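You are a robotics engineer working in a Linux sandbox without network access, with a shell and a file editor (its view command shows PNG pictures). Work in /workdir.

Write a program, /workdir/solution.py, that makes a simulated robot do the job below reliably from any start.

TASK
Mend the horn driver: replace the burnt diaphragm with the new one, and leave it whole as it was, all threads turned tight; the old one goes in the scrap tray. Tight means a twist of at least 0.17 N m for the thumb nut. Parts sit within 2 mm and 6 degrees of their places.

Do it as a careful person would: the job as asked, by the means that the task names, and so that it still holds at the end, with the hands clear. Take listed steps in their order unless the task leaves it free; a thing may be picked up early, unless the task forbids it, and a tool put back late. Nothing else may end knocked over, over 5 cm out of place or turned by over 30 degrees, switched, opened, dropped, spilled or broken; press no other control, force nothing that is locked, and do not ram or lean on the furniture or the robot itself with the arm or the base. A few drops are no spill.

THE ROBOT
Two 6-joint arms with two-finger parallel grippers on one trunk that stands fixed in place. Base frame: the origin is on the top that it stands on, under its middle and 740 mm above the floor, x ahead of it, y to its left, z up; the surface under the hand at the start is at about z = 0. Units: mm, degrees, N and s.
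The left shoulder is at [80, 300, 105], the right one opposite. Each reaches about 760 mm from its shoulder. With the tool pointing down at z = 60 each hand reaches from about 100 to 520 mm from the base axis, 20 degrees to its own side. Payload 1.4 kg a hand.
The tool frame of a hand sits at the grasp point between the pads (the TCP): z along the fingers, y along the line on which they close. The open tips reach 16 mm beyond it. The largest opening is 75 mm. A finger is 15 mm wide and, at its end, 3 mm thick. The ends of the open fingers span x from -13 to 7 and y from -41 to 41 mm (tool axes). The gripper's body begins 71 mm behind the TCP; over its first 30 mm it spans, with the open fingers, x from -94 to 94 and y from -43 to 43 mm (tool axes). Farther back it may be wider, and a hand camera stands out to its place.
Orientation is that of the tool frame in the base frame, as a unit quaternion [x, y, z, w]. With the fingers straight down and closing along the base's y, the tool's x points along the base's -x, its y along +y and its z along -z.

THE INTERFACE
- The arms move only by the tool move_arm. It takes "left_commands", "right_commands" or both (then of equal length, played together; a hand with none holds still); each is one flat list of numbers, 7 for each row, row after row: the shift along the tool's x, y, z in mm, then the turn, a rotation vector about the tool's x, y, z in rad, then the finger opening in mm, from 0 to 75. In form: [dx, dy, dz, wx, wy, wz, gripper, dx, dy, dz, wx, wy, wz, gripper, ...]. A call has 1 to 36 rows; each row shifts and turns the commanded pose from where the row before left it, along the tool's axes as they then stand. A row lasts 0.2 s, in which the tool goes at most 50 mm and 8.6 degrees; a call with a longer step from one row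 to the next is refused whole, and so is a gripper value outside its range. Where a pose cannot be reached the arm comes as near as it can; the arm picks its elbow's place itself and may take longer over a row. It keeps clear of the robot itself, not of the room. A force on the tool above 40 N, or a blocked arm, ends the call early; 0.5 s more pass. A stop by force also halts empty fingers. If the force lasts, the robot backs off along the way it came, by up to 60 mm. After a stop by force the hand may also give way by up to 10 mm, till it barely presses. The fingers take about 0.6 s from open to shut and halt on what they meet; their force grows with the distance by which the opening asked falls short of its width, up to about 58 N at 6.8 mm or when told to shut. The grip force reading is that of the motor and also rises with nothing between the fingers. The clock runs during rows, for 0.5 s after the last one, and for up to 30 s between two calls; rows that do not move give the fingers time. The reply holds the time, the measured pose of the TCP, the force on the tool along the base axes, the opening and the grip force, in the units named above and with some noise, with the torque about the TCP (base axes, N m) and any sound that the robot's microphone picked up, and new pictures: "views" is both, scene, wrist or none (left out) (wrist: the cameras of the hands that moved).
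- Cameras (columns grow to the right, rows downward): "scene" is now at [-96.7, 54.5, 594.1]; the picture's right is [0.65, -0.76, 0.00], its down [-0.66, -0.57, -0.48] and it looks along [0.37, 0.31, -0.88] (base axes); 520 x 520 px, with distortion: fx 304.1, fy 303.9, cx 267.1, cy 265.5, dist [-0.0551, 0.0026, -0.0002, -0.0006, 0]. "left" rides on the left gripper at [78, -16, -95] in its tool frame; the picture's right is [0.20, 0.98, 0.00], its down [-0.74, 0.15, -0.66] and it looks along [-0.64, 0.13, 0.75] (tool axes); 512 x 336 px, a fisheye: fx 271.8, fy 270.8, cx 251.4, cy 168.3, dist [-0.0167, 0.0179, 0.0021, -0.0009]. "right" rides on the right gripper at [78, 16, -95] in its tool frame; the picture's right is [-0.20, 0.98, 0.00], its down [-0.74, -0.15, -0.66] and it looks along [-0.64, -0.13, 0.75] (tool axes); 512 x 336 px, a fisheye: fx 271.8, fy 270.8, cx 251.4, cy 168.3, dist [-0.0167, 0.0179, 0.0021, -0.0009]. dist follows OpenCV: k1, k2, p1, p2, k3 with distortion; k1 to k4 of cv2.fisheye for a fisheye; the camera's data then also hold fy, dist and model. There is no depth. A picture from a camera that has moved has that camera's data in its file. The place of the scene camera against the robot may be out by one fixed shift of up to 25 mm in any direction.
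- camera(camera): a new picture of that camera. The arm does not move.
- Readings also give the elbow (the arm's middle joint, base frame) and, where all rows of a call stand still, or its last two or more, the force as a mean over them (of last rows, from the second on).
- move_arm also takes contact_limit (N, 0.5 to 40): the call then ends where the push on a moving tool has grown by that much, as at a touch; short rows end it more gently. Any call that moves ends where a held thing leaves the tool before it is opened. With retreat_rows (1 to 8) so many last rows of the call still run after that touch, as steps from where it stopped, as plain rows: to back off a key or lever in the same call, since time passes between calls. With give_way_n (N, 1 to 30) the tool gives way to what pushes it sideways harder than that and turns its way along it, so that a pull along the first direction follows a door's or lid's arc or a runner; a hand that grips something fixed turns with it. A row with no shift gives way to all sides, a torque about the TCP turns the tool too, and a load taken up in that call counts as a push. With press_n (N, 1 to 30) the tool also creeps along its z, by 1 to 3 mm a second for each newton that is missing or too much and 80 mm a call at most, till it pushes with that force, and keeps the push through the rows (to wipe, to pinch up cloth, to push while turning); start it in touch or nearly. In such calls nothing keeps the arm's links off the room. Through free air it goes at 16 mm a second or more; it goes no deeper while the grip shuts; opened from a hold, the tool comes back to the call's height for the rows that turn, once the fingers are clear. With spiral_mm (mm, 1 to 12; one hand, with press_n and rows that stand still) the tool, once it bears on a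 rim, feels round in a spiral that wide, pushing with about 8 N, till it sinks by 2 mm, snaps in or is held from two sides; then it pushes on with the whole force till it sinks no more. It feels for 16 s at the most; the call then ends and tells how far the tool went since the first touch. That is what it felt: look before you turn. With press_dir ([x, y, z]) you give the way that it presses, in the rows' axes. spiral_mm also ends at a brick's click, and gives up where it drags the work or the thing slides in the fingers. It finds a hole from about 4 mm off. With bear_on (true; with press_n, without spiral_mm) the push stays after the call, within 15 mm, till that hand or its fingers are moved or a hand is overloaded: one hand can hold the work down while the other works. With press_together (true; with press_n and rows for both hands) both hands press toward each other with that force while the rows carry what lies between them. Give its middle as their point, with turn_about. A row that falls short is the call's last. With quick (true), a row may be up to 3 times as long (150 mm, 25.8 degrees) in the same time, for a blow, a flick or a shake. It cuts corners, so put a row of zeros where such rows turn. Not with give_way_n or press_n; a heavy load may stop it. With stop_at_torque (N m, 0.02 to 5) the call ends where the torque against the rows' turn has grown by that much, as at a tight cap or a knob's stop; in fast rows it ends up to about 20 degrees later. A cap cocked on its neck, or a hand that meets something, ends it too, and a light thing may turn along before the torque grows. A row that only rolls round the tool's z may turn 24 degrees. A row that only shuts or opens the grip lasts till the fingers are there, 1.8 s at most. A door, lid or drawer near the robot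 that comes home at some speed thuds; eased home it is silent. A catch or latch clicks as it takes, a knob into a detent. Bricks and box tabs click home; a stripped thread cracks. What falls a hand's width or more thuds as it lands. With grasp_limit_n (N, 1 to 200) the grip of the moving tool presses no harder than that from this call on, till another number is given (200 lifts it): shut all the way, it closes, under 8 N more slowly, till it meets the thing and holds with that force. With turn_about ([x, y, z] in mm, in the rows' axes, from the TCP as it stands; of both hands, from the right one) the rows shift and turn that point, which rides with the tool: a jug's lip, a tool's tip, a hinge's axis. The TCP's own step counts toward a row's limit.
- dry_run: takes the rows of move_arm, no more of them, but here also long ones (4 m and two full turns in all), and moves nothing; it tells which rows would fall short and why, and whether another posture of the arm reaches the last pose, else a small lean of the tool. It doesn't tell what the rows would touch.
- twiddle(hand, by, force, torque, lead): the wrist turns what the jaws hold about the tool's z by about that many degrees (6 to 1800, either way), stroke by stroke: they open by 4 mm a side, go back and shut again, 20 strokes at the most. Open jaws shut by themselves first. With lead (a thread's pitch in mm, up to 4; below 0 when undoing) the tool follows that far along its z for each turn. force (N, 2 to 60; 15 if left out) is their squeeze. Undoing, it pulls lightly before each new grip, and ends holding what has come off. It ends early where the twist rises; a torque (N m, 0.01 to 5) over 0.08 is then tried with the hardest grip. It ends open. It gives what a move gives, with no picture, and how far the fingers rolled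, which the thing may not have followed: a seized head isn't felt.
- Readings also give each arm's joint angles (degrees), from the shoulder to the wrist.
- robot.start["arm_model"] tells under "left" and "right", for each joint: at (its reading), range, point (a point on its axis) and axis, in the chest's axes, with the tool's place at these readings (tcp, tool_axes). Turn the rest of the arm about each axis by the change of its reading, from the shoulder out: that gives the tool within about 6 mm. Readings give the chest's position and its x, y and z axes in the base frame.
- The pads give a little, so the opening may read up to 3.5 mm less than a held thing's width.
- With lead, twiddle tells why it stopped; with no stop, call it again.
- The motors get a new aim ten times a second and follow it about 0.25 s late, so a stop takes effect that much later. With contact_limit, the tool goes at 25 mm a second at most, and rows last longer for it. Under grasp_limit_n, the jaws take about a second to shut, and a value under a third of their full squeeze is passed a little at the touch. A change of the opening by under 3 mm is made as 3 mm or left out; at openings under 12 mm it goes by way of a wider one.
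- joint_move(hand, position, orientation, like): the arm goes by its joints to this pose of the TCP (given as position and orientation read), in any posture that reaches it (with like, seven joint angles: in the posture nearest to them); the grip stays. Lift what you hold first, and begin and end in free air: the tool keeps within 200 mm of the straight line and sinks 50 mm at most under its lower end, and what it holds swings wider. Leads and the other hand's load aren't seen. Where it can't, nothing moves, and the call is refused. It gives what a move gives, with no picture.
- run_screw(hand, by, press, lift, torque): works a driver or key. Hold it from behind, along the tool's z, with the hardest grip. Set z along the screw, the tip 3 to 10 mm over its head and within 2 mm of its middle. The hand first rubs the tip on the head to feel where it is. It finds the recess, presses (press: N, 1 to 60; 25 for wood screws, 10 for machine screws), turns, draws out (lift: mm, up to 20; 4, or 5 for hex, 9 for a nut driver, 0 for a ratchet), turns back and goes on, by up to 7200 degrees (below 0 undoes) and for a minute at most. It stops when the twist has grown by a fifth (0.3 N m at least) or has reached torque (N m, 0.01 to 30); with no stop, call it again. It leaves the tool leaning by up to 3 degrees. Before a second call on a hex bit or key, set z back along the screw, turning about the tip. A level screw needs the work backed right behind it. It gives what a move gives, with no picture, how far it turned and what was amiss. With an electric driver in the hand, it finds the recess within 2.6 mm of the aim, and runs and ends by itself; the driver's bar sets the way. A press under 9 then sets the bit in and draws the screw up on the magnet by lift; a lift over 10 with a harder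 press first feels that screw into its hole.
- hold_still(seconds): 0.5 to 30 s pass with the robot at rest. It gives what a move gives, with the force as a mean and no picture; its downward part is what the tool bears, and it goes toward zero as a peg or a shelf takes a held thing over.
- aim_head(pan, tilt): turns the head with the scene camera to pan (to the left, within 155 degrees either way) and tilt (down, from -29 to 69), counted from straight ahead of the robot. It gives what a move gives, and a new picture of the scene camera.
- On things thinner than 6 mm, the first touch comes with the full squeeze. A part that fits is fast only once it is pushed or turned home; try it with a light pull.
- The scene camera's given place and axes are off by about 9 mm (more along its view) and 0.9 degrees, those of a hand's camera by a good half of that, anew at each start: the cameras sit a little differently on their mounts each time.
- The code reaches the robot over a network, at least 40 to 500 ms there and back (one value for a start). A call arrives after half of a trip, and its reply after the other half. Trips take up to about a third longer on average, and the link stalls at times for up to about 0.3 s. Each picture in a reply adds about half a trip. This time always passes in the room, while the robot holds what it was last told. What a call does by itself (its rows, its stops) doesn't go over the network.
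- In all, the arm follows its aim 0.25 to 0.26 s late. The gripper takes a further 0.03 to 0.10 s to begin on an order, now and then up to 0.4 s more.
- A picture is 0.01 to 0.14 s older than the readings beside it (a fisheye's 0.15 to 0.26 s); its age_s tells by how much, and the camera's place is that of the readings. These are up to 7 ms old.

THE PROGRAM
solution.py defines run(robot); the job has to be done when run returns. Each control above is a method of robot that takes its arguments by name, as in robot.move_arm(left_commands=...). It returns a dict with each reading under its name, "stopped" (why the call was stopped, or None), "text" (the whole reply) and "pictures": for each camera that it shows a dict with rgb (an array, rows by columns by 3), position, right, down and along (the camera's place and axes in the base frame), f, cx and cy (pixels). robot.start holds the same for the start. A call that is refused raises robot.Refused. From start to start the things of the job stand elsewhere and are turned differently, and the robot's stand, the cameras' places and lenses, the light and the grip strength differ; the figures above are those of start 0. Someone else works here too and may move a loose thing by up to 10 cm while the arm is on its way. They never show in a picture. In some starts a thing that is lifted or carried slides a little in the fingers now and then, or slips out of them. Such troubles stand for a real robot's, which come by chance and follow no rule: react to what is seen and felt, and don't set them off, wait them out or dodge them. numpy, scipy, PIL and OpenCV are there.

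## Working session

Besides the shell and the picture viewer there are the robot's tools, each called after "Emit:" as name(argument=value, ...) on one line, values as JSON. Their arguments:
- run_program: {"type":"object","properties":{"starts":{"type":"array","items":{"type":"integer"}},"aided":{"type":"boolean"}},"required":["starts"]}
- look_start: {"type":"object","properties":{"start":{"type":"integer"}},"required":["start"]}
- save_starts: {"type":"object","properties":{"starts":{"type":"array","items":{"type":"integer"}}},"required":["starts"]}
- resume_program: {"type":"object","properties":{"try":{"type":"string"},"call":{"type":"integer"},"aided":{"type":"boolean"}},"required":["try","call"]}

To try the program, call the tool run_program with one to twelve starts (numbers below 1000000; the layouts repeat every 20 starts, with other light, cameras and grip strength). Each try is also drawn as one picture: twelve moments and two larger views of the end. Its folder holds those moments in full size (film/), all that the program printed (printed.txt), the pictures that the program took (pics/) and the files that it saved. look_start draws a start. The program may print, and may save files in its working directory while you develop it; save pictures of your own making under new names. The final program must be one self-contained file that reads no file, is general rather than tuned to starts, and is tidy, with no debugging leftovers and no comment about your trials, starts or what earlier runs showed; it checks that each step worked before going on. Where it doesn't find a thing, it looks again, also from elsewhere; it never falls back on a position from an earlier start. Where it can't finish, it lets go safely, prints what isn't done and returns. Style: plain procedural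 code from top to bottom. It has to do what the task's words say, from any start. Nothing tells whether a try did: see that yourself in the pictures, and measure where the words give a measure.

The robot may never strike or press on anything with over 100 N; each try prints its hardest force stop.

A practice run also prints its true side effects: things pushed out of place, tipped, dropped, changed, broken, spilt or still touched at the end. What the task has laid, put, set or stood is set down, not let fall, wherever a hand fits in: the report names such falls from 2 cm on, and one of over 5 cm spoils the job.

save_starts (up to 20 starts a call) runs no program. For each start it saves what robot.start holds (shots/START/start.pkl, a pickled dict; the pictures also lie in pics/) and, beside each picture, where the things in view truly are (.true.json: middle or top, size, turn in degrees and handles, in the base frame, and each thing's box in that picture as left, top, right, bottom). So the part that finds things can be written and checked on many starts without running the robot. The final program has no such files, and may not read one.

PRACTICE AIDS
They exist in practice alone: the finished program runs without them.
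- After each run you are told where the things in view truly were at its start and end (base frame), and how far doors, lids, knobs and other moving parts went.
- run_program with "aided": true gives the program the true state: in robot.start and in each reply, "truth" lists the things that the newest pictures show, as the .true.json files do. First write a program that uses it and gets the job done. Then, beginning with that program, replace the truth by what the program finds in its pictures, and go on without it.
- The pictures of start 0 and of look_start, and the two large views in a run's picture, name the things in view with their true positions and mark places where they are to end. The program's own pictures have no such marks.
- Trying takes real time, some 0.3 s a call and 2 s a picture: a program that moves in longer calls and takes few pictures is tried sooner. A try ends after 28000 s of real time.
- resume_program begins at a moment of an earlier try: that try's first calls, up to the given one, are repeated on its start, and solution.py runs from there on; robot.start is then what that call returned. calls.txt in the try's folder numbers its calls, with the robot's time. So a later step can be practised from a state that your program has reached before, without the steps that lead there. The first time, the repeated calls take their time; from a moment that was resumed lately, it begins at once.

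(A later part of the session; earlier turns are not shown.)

```bash
cd /workdir && cat src/b_fit.py src/e_see.py
```

```text
# ---------------------------------------------------------------- fitting outlines to pictures

RIM = 32


def moved(shape, x, y, z):
    return [(a + x, b + y, r, low + z, high + z, edges) for a, b, r, low, high, edges in shape]


def outline(shape, eye, gap=1.5):
    """Points and tangents of a shape's rims and sides, seen from eye."""
    points, tangents = [], []
    for x, y, r, low, high, edges in shape:
        a = np.linspace(0, 2 * np.pi, int(2 * np.pi * r / min(gap, r / 8)), endpoint=False)
        for z in [low] * ('b' in edges) + [high] * ('t' in edges):
            points.append(np.stack([x + r * np.cos(a), y + r * np.sin(a), z + 0 * a], 1))
            tangents.append(np.stack([-np.sin(a), np.cos(a), 0 * a], 1))
        away = math.hypot(eye[0] - x, eye[1] - y)
        if 's' in edges and away > 1.5 * r:
            z = np.arange(low + 1, high - 0.5, gap)
            for side in (1, -1):
                b = math.atan2(eye[1] - y, eye[0] - x) + side * math.acos(r / away)
                points.append(np.stack([x + r * math.cos(b) + 0 * z, y + r * math.sin(b) + 0 * z, z], 1))
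                tangents.append(np.tile([0.0, 0.0, 1.0], (len(z), 1)))
    return np.vstack(points), np.vstack(tangents)


def behind_drums(points, eye, shape, grow):
    way = eye - points
    a = np.maximum(way[:, 0] ** 2 + way[:, 1] ** 2, 1e-9)
    rise = np.where(np.abs(way[:, 2]) < 1e-6, 1e-6, way[:, 2])
    hidden = np.zeros(len(points), bool)
    for x, y, r, low, high, _ in shape:
        u, v = points[:, 0] - x, points[:, 1] - y
        b = u * way[:, 0] + v * way[:, 1]
        root = np.sqrt(np.maximum(b * b - a * (u * u + v * v - (r + grow) ** 2), 0))
        t0, t1 = (low - points[:, 2]) / rise, (high + grow - points[:, 2]) / rise
        enter = np.maximum(np.maximum((-b - root) / a, np.minimum(t0, t1)), 0)
        hidden |= np.minimum(np.minimum((root - b) / a, np.maximum(t0, t1)), 1) > enter
    return hidden


def behind_fingers(points, eye, width):
    """Which points (tool frame) the fingers or the gripper's body hide from the hand's camera."""
    sides = [(1, 0, 0, 9.5), (0, -1, 0, 1.0), (-1, 0, 0.73, 15.5)]
    pieces = (sides + [(0, 0, 1, 15), (0, 1, 0.18, 6.3)], sides + [(0, 0, 1, -12), (0, 1, 0.43, 3.5)])
    hidden = (eye[0] - points[:, 0]) > 2.6 * (points[:, 2] - eye[2])
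    for side in (1, -1):
        start, end = (p * [1, side, 1] - [0, width / 2, 0] for p in (points, eye))
        for piece in np.array(pieces):
            room = piece[:, 3] - start @ piece[:, :3].T
            speed = (end - start) @ piece[:, :3].T
            t = room / np.where(np.abs(speed) < 1e-9, 1e-9, speed)
            enter = np.where(speed < 0, t, 0).max(1)
            hidden |= np.where(speed >= 0, t, 1).min(1) > np.maximum(enter, 0)
    return hidden


def in_sight(pic, points):
    """Which points (camera frame) lie in the picture and are not hidden by the hand."""
    pixels = project(pic, points)
    rows, columns = pic['rgb'].shape[:2]
    seen = (pixels > 3).all(-1) & (pixels < [columns - 4, rows - 4]).all(-1)
    if 'mount' in pic:
        seen &= ~behind_fingers(apply(pic['mount'], points), pic['mount'][:3, 3], pic['width'])
    return seen


def visible_outline(pic, shape, pose, covers=()):
    """The visible part of the outline of a shape at pose (camera frame); covers stand before it."""
    eye = inv(pose)[:3, 3]
    points, tangents = outline(shape, eye)
    seen = in_sight(pic, apply(pose, points)) & ~behind_drums(points, eye, shape, -0.3)
    for cover, where in covers:
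        seen &= ~behind_drums(apply(inv(where) @ pose, points), inv(where)[:3, 3], cover, 1.5)
    return points[seen], tangents[seen]


def pixels_and_normals(pic, pose, points, tangents):
    pixels = project(pic, apply(pose, points))
    along = project(pic, apply(pose, points + 0.1 * tangents)) - pixels
    along /= np.maximum(np.linalg.norm(along, axis=1, keepdims=True), 1e-9)
    return pixels, along[:, ::-1] * [1, -1]


def nearest_edges(pic, pixels, normals, reach, brighter=False):
    """Offset along each normal to the best edge within reach, and that edge's strength."""
    steps = np.arange(-reach - 1, reach + 1.01, 0.5)
    line = pixels[:, None] + steps[:, None] * normals[:, None]
    along = normals[:, None, ::-1] * [1, -1]
    profile = sum(sample(tone(pic), line + k * along) for k in (-1, 0, 1)) / 3
    change = profile[:, 2:] - profile[:, :-2]
    slope = np.maximum(change.mean(2), 0) if brighter else np.linalg.norm(change, axis=2)
    steps, middle = steps[2:-2], slope[:, 1:-1]
    peak = (middle >= slope[:, 2:]) & (middle > slope[:, :-2])
    merit = peak * (middle if brighter else np.sqrt(middle)) * np.exp(-0.5 * (steps / (0.8 * reach)) ** 2)
    best, each = merit.argmax(1), np.arange(len(pixels))
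    a, b, c = (slope[each, best + k] for k in range(3))
    offset = steps[best] + 0.25 * np.clip((a - c) / np.minimum(a - 2 * b + c, -1e-6), -2, 2)
    return offset, np.where(merit.max(1) > 0, b, 0)


def nudged(pose, step, pivot):
    """Pose shifted by step[:3] and turned by step[3:] about pivot, in its own axes."""
    axes = turn(step[3:])
    return pose @ frame(pivot + step[:3] - axes @ pivot, axes)


def align(sights, guess, slack, pivot, reaches, start=None, brighter=False):
    """Fit a pose to edges. sights(pose) lists (picture, points, tangents); slack is how far, in mm
    and degrees, the pose is expected to be from guess. Gives the pose and the share of points on edges."""
    pose, pivot, share = guess if start is None else start, np.asarray(pivot, float), 0.0
    stiffness = 1 / np.asarray(slack, float) ** 2
    for reach in reaches:
        found = []
        for pic, points, tangents in sights(pose):
            if len(points) >= 8:
                pixels, normals = pixels_and_normals(pic, pose, points, tangents)
                offset, strength = nearest_edges(pic, pixels, normals, reach, brighter)
                found.append((pic, points, pixels + offset[:, None] * normals, normals, strength))
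        if not found:
            return pose, 0.0
        strength = np.concatenate([item[4] for item in found])

        def misses(trial):
            return np.concatenate([((project(pic, apply(trial, points)) - goal) * normals).sum(1)
                                   for pic, points, goal, normals, _ in found])

        slopes = np.stack([(misses(nudged(pose, 0.01 * e, pivot)) - misses(pose)) / 0.01 for e in np.eye(6)], 1)
        relative = inv(guess) @ pose
        drift = np.r_[apply(relative, pivot) - pivot, turn_of(relative[:3, :3])]
        miss, step = misses(pose), np.zeros(6)
        for scale in reach * np.array([1, 0.5, 0.3, 0.25, 0.25]):
            weight = 0.3 * np.clip(strength / 12, 0, 1) ** 2 / (1 + ((miss + slopes @ step) / scale) ** 2)
            step = -np.linalg.solve(slopes.T @ (weight[:, None] * slopes) + np.diag(stiffness),
                                    slopes.T @ (weight * miss) + stiffness * drift)
        pose = nudged(pose, step, pivot)
        share = float(np.mean((np.abs(miss + slopes @ step) < 0.9) & (strength > 5)))
    return pose, share


def edge_maps(pic):
    """How clear an edge is at each pixel, for twelve directions, with a blank rim all round."""
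    if 'edges' not in pic:
        gx, gy = cv2.Sobel(tone(pic), -1, 1, 0) / 8, cv2.Sobel(tone(pic), -1, 0, 1) / 8
        slopes = [np.linalg.norm(gx * math.cos(a) + gy * math.sin(a), axis=2) for a in np.arange(12) * np.pi / 12]
        pic['edges'] = np.array([np.pad(cv2.GaussianBlur(np.clip(slopes[k] - slopes[k - 6], 0, 8), (0, 0), 1.3), RIM)
                                 for k in range(12)])
    return pic['edges']


def on_edges(pic, shape, pose, covers, reach=0):
    """How well a shape's outline lies on the picture's edges, for each shift within reach pixels."""
    pixels, normals = pixels_and_normals(pic, pose, *visible_outline(pic, shape, pose, covers))
    kinds = np.round(np.arctan2(normals[:, 1], normals[:, 0]) * 12 / np.pi).astype(int) % 12
    corners, size = np.round(pixels).astype(int) + RIM - reach, 2 * reach + 1
    windows = (edge_maps(pic)[k, v:v + size, u:u + size] for (u, v), k in zip(corners, kinds))
    return sum(windows, np.zeros((size, size))) / (len(kinds) + 20)


def peaks(merit, apart, count):
    merit, found = merit.copy(), []
    for _ in range(count):
        v, u = np.unravel_index(merit.argmax(), merit.shape)
        found.append(((v, u), float(merit[v, u])))
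        cv2.circle(merit, (int(u), int(v)), int(apart), -1e9, -1)
    return found


def fit(pic, shape, guess, slack, search=0, covers=(), pivot=(0, 0, 0), spin=0):
    """Pose (camera frame) of a shape near guess and how well it fits, 0 to 1. It is sought within
    search pixels, and within spin degrees about its own axis."""
    def sights(pose):
        return [(pic, *visible_outline(pic, shape, pose, covers))]

    _, points, _ = sights(guess)[0]
    if len(points) < 20:
        return guess, 0.0
    starts, reaches = [guess], (7, 5, 4, 3, 3, 2, 2, 2)
    if search:
        middle = apply(guess, points).mean(0)
        for (v, u), _ in peaks(on_edges(pic, shape, guess, covers, search), 6, 3):
            way = rays(pic, project(pic, middle) + [u - search, v - search])
            starts.append(frame(way * norm(middle) - middle) @ guess)
    fits = [align(sights, guess, slack, pivot, reaches, start) for start in starts]
    pose, share = max(fits, key=lambda result: result[1])
    if spin:
        turns = [about_z(angle) for angle in np.arange(-spin, spin + 1, 2.0)]
        best = max(turns, key=lambda by: on_edges(pic, shape, pose @ by, covers).max())
        turned = align(sights, guess @ best, slack, pivot, reaches, pose @ best)
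        if turned[1] > share + 0.04:
            return turned
    return pose, share


def finger_outline(width):
    points, tangents = [], []
    for side in (1, -1):
        corners = FINGER * [1, side, 1] + [0, side * width / 2, 0]
        for a, b, count in zip(corners, corners[1:], (14, 14, 2, 6, 24)):
            points.append(a + (np.arange(count)[:, None] + 0.5) / count * (b - a))
            tangents.append(np.tile(side * (a - b) / norm(b - a), (count, 1)))
    return np.vstack(points), np.vstack(tangents)


def fit_mount(pics, nominal):
    """The camera's true pose on its hand, from the dark fingers in its pictures."""
    def sights(_):
        return [(pic, *finger_outline(pic['width'])) for pic in pics]

    fits = [align(sights, inv(nominal), [4, 4, 4, 0.3, 0.3, 0.3], nominal[:3, 3], (16, 12, 8, 5, 3, 2, 2),
                  inv(nominal) @ frame(shift), True) for shift in ([0, 0, 0], [5, 0, 4], [-5, 0, -4])]
    pose, share = max(fits, key=lambda result: result[1])
    return inv(pose), share




# ---------------------------------------------------------------- knowing where things are
# A part is either fitted, and then sits at its seat in the driver's frame, or held, or lies at its pose.

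def new_job(robot):
    nuts = [dict(NUT, fitted=True, pose=None, seat=frame([x, y, HOME_Z])) for x, y in STUDS]
    cap = dict(CAP, fitted=True, pose=None, seat=frame([0, 0, PLATE_Z]))
    burnt = dict(BURNT, fitted=True, pose=None, seat=frame([0, 0, PLATE_Z - 6]))
    new = dict(NEW, fitted=False, pose=None, seat=burnt['seat'])
    return {'robot': robot, 'arms': [new_arm(robot, 'left'), new_arm(robot, 'right')], 'arm': None,
            'nuts': nuts, 'cap': cap, 'burnt': burnt, 'new': new, 'parts': nuts + [cap, burnt, new],
            'driver': None, 'driver seen': False, 'tray': None, 'scene shift': np.zeros(3), 'board': None}


def is_nut(part):
    return part['name'] == NUT['name']


def pose_of(job, part):
    return job['driver'] @ part['seat'] if part['fitted'] else part['pose']


def driver_shape(job, without=None):
    fitted = [part for part in job['parts'] if part['fitted'] and part is not without]
    return MAGNET + [drum for part in fitted for drum in moved(part['shape'], *part['seat'][:3, 3])]


def obstacles(job, without):
    """Shapes and poses of the driver, the tray and the parts that lie about."""
    held = [arm['held'] for arm in job['arms']] + [without]
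    things = [(part['shape'], part['pose']) for part in job['parts']
              if not part['fitted'] and not any(part is other for other in held)]
    things += [(driver_shape(job, without), job['driver']), (TRAY['shape'], job['tray'])]
    return [(shape, pose) for shape, pose in things if pose is not None]


def covers_of(job, part, view):
    """What may hide a loose part from a camera."""
    return [(shape, inv(view) @ pose) for shape, pose in obstacles(job, part)]


def scene_views(job):
    """Pictures of the scene camera and its poses: as the head stands, then turned to either side."""
    robot = job['robot']
    for pan in (None, 30, -10, 65, -50):
        reply = robot.camera(camera='scene') if pan is None else robot.aim_head(pan=pan, tilt=58)
        pic = dict(reply['pictures']['scene'])
        yield pic, frame(job['scene shift']) @ camera_pose(pic)


def go_home(arm):
    if norm(tool(arm)[:2, 3] - arm['home'][:2]) > 30:
        travel(arm, arm['home'], heading(arm, arm['home']))


def go_over(job, arm, place, yaw=None):
    """Send the other hand out of the way and this one over place."""
    for other in job['arms']:
        if other is not arm:
            go_home(other)
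    travel(arm, place, heading(arm, place) if yaw is None else yaw)
    if not arm['calibrated'] and not arm['held']:
        calibrate(arm)


def turned_nut(arm, pic):
    """The hold of a nut that is not upright in the fingers, or was not; else None."""
    was = arm['hold']
    axes = [turn([0, angle, 0])[:, 2] for angle in range(0, 360, 10)] + [[0, 1, 0], [0, -1, 0]]
    kinds = [(0, [inv(arm['mount']) @ pointed(NUT, was, axis)]) for axis in axes]
    for pose in nuts_among(pic, [kinds + [(-0.06, [inv(arm['mount']) @ was])]], [], 12)[:1]:
        if max(pitch(arm['mount'] @ pose), pitch(was)) > 20:
            return arm['mount'] @ pose
    return None


def see_held(arm, pic):
    """Measure whether the held part has slid in the fingers; gives what it covers in the picture."""
    part = arm['held']
    if not part:
        return []
    guess, pivot = inv(arm['mount']) @ arm['hold'], (0, 0, part['top'])
    pose, share = fit(pic, part['shape'], guess, [0.8, 0.8, 1.5, 2, 2, 2], 8, pivot=pivot)
    if is_nut(part) and (share < 0.6 or pitch(arm['hold']) > 20 or roughness(pic, pose) > 0.5):
        hold = turned_nut(arm, pic)
        if hold is not None:
            arm['hold'] = hold
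            return [(part['shape'], inv(arm['mount']) @ hold)]
    if share < 0.6:
        wide = fit(pic, part['shape'], guess, [4, 4, 6, 10, 10, 10], 30, pivot=pivot)
        pose, share = wide if wide[1] > share + 0.1 else (pose, share)
    was, now = apply(guess, pivot), apply(pose, pivot)
    if share > 0.45:
        slid = part['symmetry'] or norm(now - was) > 0.8 or gap(pose, guess)[1] > 2
        arm['hold'] = arm['mount'] @ (pose if slid else frame(now * norm(was) / norm(now) - was) @ guess)
    return [(part['shape'], pose)]


def see_driver(job, without=None, rows=()):
    """Take a picture, after these rows, and learn from it where the hand is against the driver."""
    arm = job['arm']
    pic = picture(arm, rows)
    covers = see_held(arm, pic)
    if without:
        covers.append((without['shape'], inv(camera(arm)) @ pose_of(job, without)))
    guess, shape = inv(camera(arm)) @ job['driver'], driver_shape(job, without)
    pose, share = fit(pic, shape, guess, [4, 4, 3, 0.7, 0.7, 0.25 if arm['held'] else 0.7], 14, covers, (0, 0, 80))
    if share < 0.6:
        pose, share = fit(pic, shape, guess, [4, 4, 3, 1.5, 1.5, 2], 14, covers, (0, 0, 80), 8)
    distance, angle = gap(pose @ frame([0, 0, 80]), guess @ frame([0, 0, 80]))
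    if share < 0.4 or distance > 12 or angle > 8:
        job['driver seen'] = False
        raise Mishap('the driver is not where it was')
    learn(arm, job['driver'] @ inv(pose) @ inv(arm['mount']))
    return pic


def glimpse_driver(job, arm, pic):
    """Where a picture happens to show the driver well, learn from it where the hand is."""
    guess, shape = inv(camera(arm)) @ job['driver'], driver_shape(job)
    if in_view(pic, shape, guess, []) > 0.4:
        pose, share = fit(pic, shape, guess, [8, 8, 4, 1, 1, 1.5], 30, pivot=(0, 0, 80))
        if share > 0.65:
            learn(arm, job['driver'] @ inv(pose) @ inv(arm['mount']))


def driver_in(job, pic, view, middle, span, near):
    """The driver's pose in a picture, or None."""
    mark, foot = (CAP, PLATE_Z) if job['cap']['fitted'] else ({'top': PLATE_Z, 'radius': 67.4, 'colour': 'bright'}, 0)
    axes = np.eye(3) if job['driver'] is None else job['driver'][:3, :3]
    slack = [8, 8, 8, 3, 3, 3] if near else [4, 4, 15, 1, 1, 3]
    for place in likely_places(pic, view, mark, foot, middle, span)[0]:
        guess = inv(view) @ frame([*place[:2], 0], axes)
        pose, share = fit(pic, driver_shape(job), guess, slack, 10 * near, see_held(job['arm'], pic) if near else [],
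                          (0, 0, 80), 60)
        if share > 0.6:
            return view @ pose
    return None


def grounded(pose):
    return frame([*apply(pose, [0, 0, 80])[:2], 0], levelled(pose)[:3, :3])


def find_driver(job):
    """Find the driver from the head, then closely with the hand that is nearer to it."""
    fresh = job['board'] is None
    for pic, view in scene_views(job):
        rough = driver_in(job, pic, view, WORK_AREA, 450, False)
        if rough is None:
            for arm in job['arms']:
                go_home(arm)
            continue
        rough = job['driver'] = grounded(rough)
        arm = job['arm'] = job['arm'] or nearer_arm(job, rough[:3, 3])
        go_over(job, arm, rough[:3, 3])
        near = picture(arm)
        close = driver_in(job, near, camera(arm), rough[:3, 3], 100, True)
        if close is None:
            continue
        job['driver'] = frame(grounded(close)[:3, 3], (rough if fresh else grounded(close))[:3, :3])
        learn(arm, job['driver'] @ inv(close) @ tool(arm))
        if fresh:
            job['scene shift'] = job['driver'][:3, 3] - rough[:3, 3]
            view = frame(job['scene shift']) @ view
            job['board'] = bare_board(pic, view, job['driver'], driver_shape(job))
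            for each in job['arms']:
                each['fence'] = job['board'][0][job['board'][1] > 0][:, 0].max() + 5
            trays = [tray_in(*sight, job['driver'][:3, 3], 300) for sight in ((pic, view), (near, camera(arm)))]
            job['tray'] = next((pose for pose in trays if pose is not None), None)
        job['driver seen'] = True
        return
    raise Mishap('the driver was not found')


def postures(part, place, angle, step):
    """The ways in which a part may lie at place with its axis at this angle from the vertical."""
    return [resting(part, place, turn([0, 0, way]) @ turn([0, angle, 0]))
            for way in range(0, 360, step if angle % 180 else 360)]


def can_rest(job, place):
    """Whether there is something to rest on at place: the driver's plate, the board or the table."""
    grid, bare = job['board']
    away = norm(place[:2] - job['driver'][:2, 3])
    if place[2] > BOARD_Z:
        return away < 75
    on_board = bare[np.linalg.norm(grid - place[:2], axis=2) < 12].all()
    inside = 40 < place[0] < job['arm']['fence'] + 60 and arm_for(job, place)
    return away > 65 and inside and (place[2] > 0 or not on_board)


def nut_at(job, pic, view, nut, places, expected=()):
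    """The pose of a loose nut that a picture shows at one of these places, or None.
    Expected poses are preferred."""
    others = [other for other in job['nuts'] + [job['burnt']] if other is not nut]

    def vacant(point):
        return all(norm(point - middle_of(other, pose_of(job, other))) > other['radius'] + 6 for other in others)

    def kinds(place):
        for angle, step, doubt in ((0, 0, 0), (90, 10, 0), (180, 0, 0), (45, 30, 0.06), (135, 30, 0.06)):
            poses = [inv(view) @ pose for pose in postures(nut, place, angle, step)]
            yield from ((doubt, poses[k:k + 12]) for k in range(0, len(poses), 12))
        yield from ((-0.08, [inv(view) @ pose]) for pose in expected)

    poses = nuts_among(pic, [list(kinds(place)) for place in places], covers_of(job, nut, view), 14)
    return next((view @ pose for pose in poses if vacant(middle_of(nut, view @ pose))), None)


def part_in(job, arm, part, middle, span):
    """The pose of a loose part within span of middle, from a new picture of this hand, or None."""
    pic = picture(arm)
    glimpse_driver(job, arm, pic)
    view = camera(arm)
    covers = covers_of(job, part, view)

    def judged(guess, slack):
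        pose, share = fit(pic, part['shape'], guess, slack, 12, covers, (0, 0, part['top']), part['symmetry'] / 2)
        if coloured(pic, part, pose, covers) < 0.2:
            return 0.0, None
        steady = min(abs(lean(view @ pose) - angle) for angle in part['rests']) < 8
        return share * min(1.0, 0.4 + in_view(pic, part['shape'], pose, covers)) + 0.05 * steady, view @ pose

    levels = [likely_places(pic, view, part, foot, middle, span) for foot in (BOARD_Z, 0.0, PLATE_Z)]
    circles, patches = ([place for level in levels for place in level[k] if can_rest(job, place)] for k in (0, 1))
    if is_nut(part):
        return nut_at(job, pic, view, part, patches)
    found = [(0.55 if part is job['burnt'] else 0.65, None)]
    for place in circles:
        found.append(judged(inv(view) @ frame(place), [5, 5, 4, 3, 3, 3]))
        if found[-1][0] > 0.85:
            return found[-1][1]
    guesses = [inv(view) @ pose for place in circles + patches for angle in range(0, max(part['rests'][-1], 60) + 1, 30)
               for pose in postures(part, place, angle, 30)]
    guesses = [guess for guess in guesses if coloured(pic, part, guess, covers) > 0.12]
    guesses.sort(key=lambda guess: -on_edges(pic, part['shape'], guess, covers, 12).max())
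    found += [judged(guess, [8, 8, 8, 12, 12, 3]) for guess in guesses[:12]]
    return max(found, key=first)[1]


def places_to_look(job, part):
    last = None if part['pose'] is None else part['pose'][:3, 3]
    if last is not None:
        yield last
    middle = job['driver'][:3, 3] if last is None else last
    for pic, view in scene_views(job):
        circles, patches = likely_places(pic, view, part, BOARD_Z, *((WORK_AREA, 400) if last is None else (last, 200)))
        yield from circles[:2] + patches[:2]
    for radius, count in ((100, 6), (220, 10)):
        for way in np.linspace(0, 2 * np.pi, count, endpoint=False):
            yield middle + [radius * math.cos(way), radius * math.sin(way), 0]


def nearer_arm(job, place):
    return min(job['arms'], key=lambda arm: norm(place[:2] - arm['base']))


def arm_for(job, place, height=75):
    """The working arm if it can stand so high over place, else the nearer one; None if place is far from both."""
    arm = job['arm'] if ceiling(job['arm'], place) >= height else nearer_arm(job, place)
    return arm if norm(place[:2] - arm['base']) < 490 else None


def look_for(job, part, place, likely):
    """Look for a loose part round place, from three sides if it is likely there, and note its pose.
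    Gives the arm that saw it, or None."""
    arm = arm_for(job, place, 50 if likely else 75)
    if not arm:
        return None
    way = place[:2] - arm['base']
    stand = arm['base'] + way * np.clip(norm(way), 150, 410 if likely else 360) / norm(way)
    stand[0] = min(stand[0], arm['fence'] - 40)
    for wrist in (0, 70, -70) if likely else (0,):
        go_over(job, arm, stand, heading(arm, stand) + wrist)
        pose = part_in(job, arm, part, place, 130)
        if pose is not None:
            turned = turn_of((inv(pose) @ part['pose'])[:3, :3])[2] if part['symmetry'] else 0
            part['pose'] = pose @ about_z(turned - wrap(turned, part['symmetry'] or 360))
            return arm
    return None


def locate(job, part):
    """Find a loose part; gives the arm whose hand is then over it."""
    tried, last = [], part['pose']
    for place in places_to_look(job, part):
        if any(norm(place[:2] - there[:2]) < 25 for there in tried):
            continue
        likely = last is not None and not tried
        tried.append(place)
        for _ in range(3):
            arm = look_for(job, part, place, likely)
            if not arm:
                break
            near, place, likely = norm(part['pose'][:2, 3] - place[:2]) < 40, part['pose'][:3, 3], True
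            if near and (ceiling(arm, place) >= 50 or arm is nearer_arm(job, place)):
                return arm
    part['pose'] = last
    raise Mishap('the %s was not found' % part['name'])


def see_part(job, arm, part):
    """Take a picture and correct the pose of a loose part under the hand. Tells whether it may still be there."""
    pic = picture(arm)
    view, was = camera(arm), part['pose']
    guess, covers = inv(view) @ was, covers_of(job, part, view)
    shown = in_view(pic, part['shape'], guess, covers)
    if is_nut(part) and shown > 0.7:
        pose = nut_at(job, pic, view, part, [np.r_[middle_of(part, was)[:2], lowest(part, was)]], [was])
        if pose is not None and between(pose, was) > 25:
            part['pose'] = pose
            raise Mishap('the thumb nut lies another way')
        if pose is not None and lean(was) > 25:
            part['pose'] = frame(middle_of(part, pose) - middle_of(part, was)) @ was
    if shown < 0.3 or is_nut(part) and lean(was) > 25:
        return True
    slack = [5, 5, 2, 3, 3, 2] if lean(was) < 45 else [5, 5, 4, 5, 5, 2]
    pose, share = fit(pic, part['shape'], guess, slack, 16, covers, (0, 0, part['top']), 4 * bool(part['symmetry']))
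    if share > 0.5:
        part['pose'] = view @ pose
    return share > 0.5


def see_seated(job, part, slack):
    """How a fitted part sits against its seat."""
    arm, nut = job['arm'], is_nut(part)
    for again in (False, True):
        if again:
            rise(arm)
        pic = see_driver(job, part if again or not nut else None)
        view = inv(camera(arm))
        guess = view @ pose_of(job, part)
        covers = [(driver_shape(job, part)[len(MAGNET):], view @ job['driver'])] if nut else []
        pose, share = fit(pic, part['shape'], guess, np.add(slack, 3 * again), 8 + 12 * again, covers,
                          (0, 0, part['top']))
        if share > 0.45 and again and nut:
            raise Mishap('the hand was not over the thumb nut')
        if share > 0.45:
            return inv(guess) @ pose
    part.update(pose=pose_of(job, part), fitted=False)
    raise Mishap('the %s is not on its seat' % part['name'])


def find_tray(job):
    for pic, view in scene_views(job):
        job['tray'] = tray_in(pic, view, WORK_AREA, 550)
        if job['tray'] is not None:
            return
        place = job['driver'][:3, 3] + [0, -math.copysign(130, job['arm']['base'][1]), 0]
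        if ceiling(job['arm'], place) > 100:
            go_over(job, job['arm'], place)
    raise Mishap('the scrap tray was not found')
```

```bash
cd /workdir && cat src/c_find.py src/z_main.py; cat dev/looks.py; cat /tmp/k9.py /tmp/k8.py
```

```text
# ---------------------------------------------------------------- finding things in a picture

def plan_view(pic, camera, middle, span, z, step):
    """The picture laid flat on the level z: its grid of places, their tones and which are in sight."""
    ticks = np.arange(-span, span + 0.1, step)
    grid = np.stack(np.broadcast_arrays(middle[0] + ticks, middle[1] + ticks[:, None], z), -1)
    points = apply(inv(camera), grid)
    seen = in_sight(pic, points.reshape(-1, 3)).reshape(grid.shape[:2])
    return grid, sample(tone(pic), project(pic, points)), seen


def tint(pic, tones, colour):
    """How much these tones of the picture have the named colour, 0 to 1."""
    red, green, blue = np.moveaxis(np.log(tones), -1, 0)
    usual = np.log(np.median(tone(pic)[::4, ::4], (0, 1)))
    warmth = red - blue - usual[0] + usual[2]
    amount = {'blue': np.minimum(blue - red - 0.3, 3 * (green - red)),
              'red': np.minimum(red - green - 0.25, red - blue - 0.02),
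              'brass': np.minimum(2 * red - green - blue - 0.12, 0.65 - red + green),
              'bright': red - usual[1] - 0.05,
              'brown': np.min([usual[1] - green - 0.3, 2 * warmth - 0.16, 0.65 - red + green], 0)}[colour]
    return np.clip(amount / 0.2, 0, 1)


def cell_offsets(reach):
    ticks = np.arange(-math.ceil(reach), math.ceil(reach) + 1)
    return ticks + 1j * ticks[:, None]


def blend(values, weights):
    return cv2.filter2D(values.astype(float), -1, weights.astype(float), borderType=cv2.BORDER_CONSTANT)


def likely_places(pic, camera, part, foot, middle, span):
    """Where a part may be on the level foot, within span of middle: circles, then patches of its colour."""
    step = min(part['radius'] / 10, 3.0)
    grid, tones, seen = plan_view(pic, camera, middle, span + part['radius'], foot + part['top'], step)
    offsets = cell_offsets(15 * max(part['radius'] / step / 10, 1))
    away = np.abs(offsets) * step / part['radius']
    slope = cv2.Sobel(tones, -1, 1, 0) / 8 + 1j * cv2.Sobel(tones, -1, 0, 1) / 8
    field = (slope ** 2).sum(2) / ((np.abs(slope) ** 2).sum(2) + 25) * seen
    ring = np.exp(-0.5 * ((away - 1) * part['radius'] / (0.6 * step + 0.02 * part['radius'])) ** 2)
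    ring = ring / ring.sum() * np.exp(2j * np.angle(offsets))
    inside, outside = away < 0.95, (away > 1.2) & (away < 1.5)
    roundness = np.maximum(blend(field.real, ring.real) + blend(field.imag, ring.imag), 0)
    contrast = blend(tint(pic, tones, part['colour']) * seen, inside / inside.sum() - outside / outside.sum())
    return [[np.r_[grid[cell][:2], foot] for cell, value in peaks(merit, part['radius'] / step, count) if value > 0.08]
            for merit, count in ((roundness ** 2 * (0.3 + contrast), 3), (0.3 * contrast, 5 + 5 * (step < 2)))]


def coloured(pic, part, pose, covers):
    """How much of a part at pose (camera frame) is in sight and has that part's colour."""
    spots = cell_offsets(6).ravel() * part['radius'] / 6
    spots = spots[np.abs(spots) < 0.92 * part['radius']]
    points = apply(pose, np.c_[spots.real, spots.imag, np.full(len(spots), (part['top'] + part['middle']) / 2)])
    seen = in_sight(pic, points)
    for cover, where in covers:
        seen &= ~behind_drums(apply(inv(where), points), inv(where)[:3, 3], cover, 1.5)
    return float((tint(pic, sample(tone(pic), project(pic, points)), part['colour']) * seen).mean())


def silhouettes(pic, poses, covers, reach):
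    """Match a nut's silhouette to the brass in the picture, for poses (camera frame) that are all at one
    place. Gives how well each matches, 0 to 1, and that pose, shifted by up to reach mm."""
    middle = np.mean([apply(pose, [0, 0, 14]) for pose in poses], 0)
    across = np.cross([0, 1, 0], middle) / norm(np.cross([0, 1, 0], middle))
    cells, rim = cell_offsets(36 + reach / 0.6)[..., None] * 0.6, math.ceil(reach / 0.6)
    points = middle + cells.real * across + cells.imag * np.cross(middle / norm(middle), across)
    flat = points.reshape(-1, 3)
    seen = in_sight(pic, flat)
    brass = tint(pic, sample(tone(pic), project(pic, points)), 'brass')
    brass = np.maximum(brass, binary_fill_holes(brass > 0.6)).ravel() * seen
    for cover, where in covers:
        another = cover == NUT['shape']
        clear = ~behind_drums(apply(inv(where), flat * (1.3 if another else 0.97)), inv(where)[:3, 3], cover, 1.5)
        seen, brass = seen & clear, brass * clear if another else brass
    seen, brass = (image.reshape(points.shape[:2]).astype(np.float32) for image in (seen, brass))
    beyond, matches = 1.5 * points[rim:-rim, rim:-rim].reshape(-1, 3), []
    for pose in poses:
        inside = behind_drums(apply(inv(pose), beyond), inv(pose)[:3, 3], NUT['shape'][1:], 0)
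        inside = inside.reshape(73, 73).astype(np.float32)
        border = cv2.dilate(inside, cv2.getStructuringElement(cv2.MORPH_ELLIPSE, (17, 17))) - inside
        both, shown, spilt = (cv2.matchTemplate(image, mask, cv2.TM_CCORR)
                              for image, mask in ((brass * seen, inside), (seen, inside), (brass, border)))
        ((v, u), merit), = peaks(2 * both / (0.7 * shown + 0.3 * inside.sum() + both + spilt), 1, 1)
        matches.append((merit, frame(points[v + 36, u + 36] - middle) @ pose))
    return matches


def roughness(pic, pose):
    """How far the top of a nut at pose (camera frame) is from looking plain, 0 to 1."""
    spots = cell_offsets(7).ravel()
    spots = spots[np.abs(spots) < 7.5]
    points = apply(pose, np.c_[spots.real, spots.imag, np.full(len(spots), 26.2)])
    seen = in_sight(pic, points)
    if pose[:3, 2] @ points[0] > -0.5 * norm(points[0]) or seen.mean() < 0.6:
        return 0.3
    logs = np.log(sample(tone(pic), project(pic, points[seen])))
    ramp = np.c_[np.ones(len(spots)), spots.real, spots.imag][seen]
    return float(np.clip(np.std(logs - ramp @ np.linalg.lstsq(ramp, logs, rcond=None)[0]) / 0.05 - 1, 0, 1))


def nuts_among(pic, groups, covers, reach):
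    """The poses (camera frame) in which a nut is seen, the best first. Each group lists, for one place,
    the kinds of posture as (how unlikely it is, its poses)."""
    def sights(pose):
        return [(pic, *visible_outline(pic, NUT['shape'], pose, covers))]

    options, found = [], []
    for kinds in groups:
        matches = iter(silhouettes(pic, [pose for _, poses in kinds for pose in poses], covers, reach))
        options += [(*max(itertools.islice(matches, len(poses)), key=first), doubt) for doubt, poses in kinds]
    for match, guess, doubt in sorted(options, key=lambda option: option[2] - option[0])[:16]:
        if match > 0.75:
            pose, share = align(sights, guess, [2, 2, 3, 3, 3, 3], (0, 0, 14), (3, 2, 2))
            found.append((match + 0.15 * share - 0.1 * roughness(pic, pose) - doubt, pose))
    return [pose for merit, pose in sorted(found, key=first, reverse=True) if merit > 0.91]


def in_view(pic, shape, pose, covers):
    """The share of a shape's outline that nothing hides."""
    eye = inv(pose)[:3, 3]
    facing = ~behind_drums(outline(shape, eye)[0], eye, shape, -0.3)
    return len(visible_outline(pic, shape, pose, covers)[0]) / facing.sum()


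def tray_in(pic, camera, middle, span):
    """The pose of the red scrap tray, or None."""
    grid, tones, seen = plan_view(pic, camera, middle, span, TRAY['rim'] - 6, 3.0)
    red = tint(pic, tones, 'red')
    offsets, best = cell_offsets(TRAY['side'] / 3) * 3, (0.25, None)
    for angle in np.radians(np.arange(0, 90, 7.5)):
        turned = offsets * np.exp(1j * angle)
        square = np.maximum(np.abs(turned.real), np.abs(turned.imag)) < TRAY['side'] / 2 + 2
        (cell, value), = peaks(blend((1.5 * red - 0.5) * seen, square / square.sum()), 1, 1)
        if value > best[0]:
            best = value, frame([*grid[cell][:2], 0]) @ about_z(-math.degrees(angle))
    return best[1]


def bare_board(pic, camera, driver, shape):
    """A grid of places round the driver, and which of them are bare board."""
    grid, tones, seen = plan_view(pic, camera, driver[:3, 3], 300, BOARD_Z, 3.0)
    logs = np.log(tones)
    edges = np.sqrt((cv2.Sobel(logs, -1, 1, 0) ** 2 + cv2.Sobel(logs, -1, 0, 1) ** 2).sum(2)) / 8
    hues = cv2.blur(logs - logs.mean(2, keepdims=True), (3, 3))
    places = apply(inv(driver), grid)
    hidden = behind_drums(places.reshape(-1, 3), (inv(driver) @ camera)[:3, 3], shape, 10).reshape(seen.shape)
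    smooth = seen & (edges < 0.05) & ~hidden
    usual = np.median(hues[smooth & (np.linalg.norm(places[..., :2], axis=2) < 150)], 0)
    bare = (hidden | smooth & (np.linalg.norm(hues - usual, axis=2) < 0.045)).astype(np.uint8)
    reached = hidden.astype(np.uint8)
    for _ in range(70):
        reached = cv2.dilate(reached, cv2.getStructuringElement(cv2.MORPH_CROSS, (3, 3))) * bare
    return grid[..., :2], cv2.morphologyEx(reached, cv2.MORPH_CLOSE, np.ones((3, 3)))


# ---------------------------------------------------------------- the job

def lay_out(job, part):
    """Have the new diaphragm within reach, and keep a place on the board for the cap."""
    within_reach(job, part)
    cap = job['cap']
    for spot in free_spots(job, cap, job['driver'][:3, 3], [job['arm']])[:1]:
        cap['spot'] = spot


def take_off(job, part):
    if part['fitted'] and is_nut(part):
        unscrew(job, part)
    else:
        pick_up(job, part)
    set_aside(job, job['arm'])


def in_tray(job, part):
    """Find a loose part, and tell whether it lies in the tray."""
    arm = locate(job, part)
    place = middle_of(part, part['pose'])
    tray = tray_in(picture(arm), camera(arm), place, 120)
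    return tray is not None and np.abs(apply(inv(tray), place)[:2]).max() < 32 and place[2] < TRAY['rim'] - 2


def scrap(job, part):
    if not part['fitted'] and job['arm']['held'] is not part and in_tray(job, part):
        return
    if job['tray'] is None:
        find_tray(job)
    pick_up(job, part, 180)
    lay_in_tray(job)
    if not in_tray(job, part):
        raise Mishap('the burnt diaphragm is not in the tray')


def back_off(job):
    for arm in job['arms']:
        try:
            if not arm['held'] and arm['grip'] < 30:
                set_grip(arm, min(75, max(reading(arm, 'width') + 14, 38)))
            rise(arm)
            if arm['held'] and arm is not job['arm']:
                set_aside(job, arm, job['arms'])
        except Mishap:
            continue


def attempt(job, step, part):
    """Do a step; after a mishap back off, look again and go on from there."""
    for _ in range(10):
        try:
            if not job['driver seen']:
                find_driver(job)
            step(job, part)
            return True
        except (Mishap, job['robot'].Refused) as mishap:
            print('Trying again:', mishap)
            back_off(job)
    return False


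def finish(job):
    """Stand down whatever is still held and take the hands away."""
    for arm in job['arms']:
        try:
            if arm['held']:
                set_aside(job, arm)
            rise(arm)
            go_home(arm)
        except (Mishap, job['robot'].Refused) as mishap:
            print('The %s hand is not clear: %s' % (arm['name'], mishap))


def run(robot):
    job = new_job(robot)
    nuts = list(enumerate(job['nuts'], 1))
    steps = ([('find the driver and the new diaphragm', lay_out, job['new'])]
             + [('take off thumb nut %d' % number, take_off, nut) for number, nut in nuts]
             + [('take off the back cap', take_off, job['cap']),
                ('lay the burnt diaphragm in the scrap tray', scrap, job['burnt']),
                ('fit the new diaphragm', fit_part, job['new']),
                ('fit the back cap', fit_part, job['cap'])]
             + [('screw on thumb nut %d' % number, screw_on, nut) for number, nut in nuts[::-1]]
             + [('tighten thumb nut %d' % number, tighten, nut) for number, nut in nuts])
    while steps and attempt(job, *steps[0][1:]):
        steps.pop(0)
    finish(job)
    print('Not done: ' + '; '.join(name for name, _, _ in steps) if steps else 'The horn driver is mended.')
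exec(open('/workdir/dev/lib.py').read())
def cases(pattern='021_*',name='thumb nut'):
    for d in sorted(glob.glob('/workdir/runs/'+pattern)):
        if not os.path.exists(d+'/looks.pkl'): continue
        L=pickle.load(open(d+'/looks.pkl','rb'));F=pickle.load(open(d+'/fits.pkl','rb'))
        for call,(blob,hand,k,middle,span,truth,res,cpu) in sorted(L.items()):
            job=pickle.loads(blob);part=job['parts'][k]
            if part['name']!=name: continue
            for a in job['arms']: a.setdefault('fence',job['board'][0][job['board'][1]>0][:,0].max()+5);a['robot']=type('R',(),{'dry_run':lambda s,**k:{'text':''}})()
            job['burnt']['colour']='brown'
            arm=[a for a in job['arms'] if a['name']==hand][0]
            pic=dict(F[call][0],mount=arm['mount'],width=float(reading(arm,'width')))
            yield dict(run=os.path.basename(d),call=call,job=job,arm=arm,part=part,pic=pic,middle=middle,span=span,truth=[t for t in truth if name.split()[-1] in t['name']],res=res,view=camera(arm))
exec(open('/workdir/dev/looks.py').read())
for c in cases('02[1-7]_*','new diaphragm'):
    t=[t for t in c['truth'] if 'new' in t['name']]
    if t and (t[0]['tilt']>42 or c['res'] is not None and lean(c['res'])>42): print(c['run'][:3],c['run'][-4:],c['call'],t[0]['tilt'],None if c['res'] is None else int(lean(c['res'])),end=' | ')
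exec(open('/workdir/dev/looks.py').read())
import collections
src=open('/workdir/src/e_see.py').read().replace("found = [(0.65, None)]","found = [(0.3, None)]").replace("            return found[-1][1]","            return found[-1]").replace("return max(found, key=first)[1]","return max(found, key=first)")
exec(src)
edges=sys.argv[1].replace('-','')
res=collections.OrderedDict()
for c in cases('02[4567]_*','burnt diaphragm'):
    t=[t for t in c['truth'] if 'burnt' in t['name']]
    r=res.setdefault((c['run'],round(t[0]['tilt']/8) if t else -1),[t[0]['tilt'] if t else -1])
    if len(r)>4: continue
    c['part']['shape']=[(0,0,17.5,0,7,edges)]+c['part']['shape'][1:]
    picture=lambda arm:c['pic'];glimpse_driver=lambda *a:None
    m,p=part_in(c['job'],c['arm'],c['part'],c['middle'],c['span'])
    far='' if p is None or t and norm(middle_of(c['part'],p)[:2]-t[0]['centre'][:2])<36 else 'X'
    r.append('-' if p is None else '%d/%d%s'%(lean(p),100*m,far))
print(sys.argv[1],' | '.join('%d:%s'%(v[0],','.join(v[1:])) for k,v in res.items()))
```

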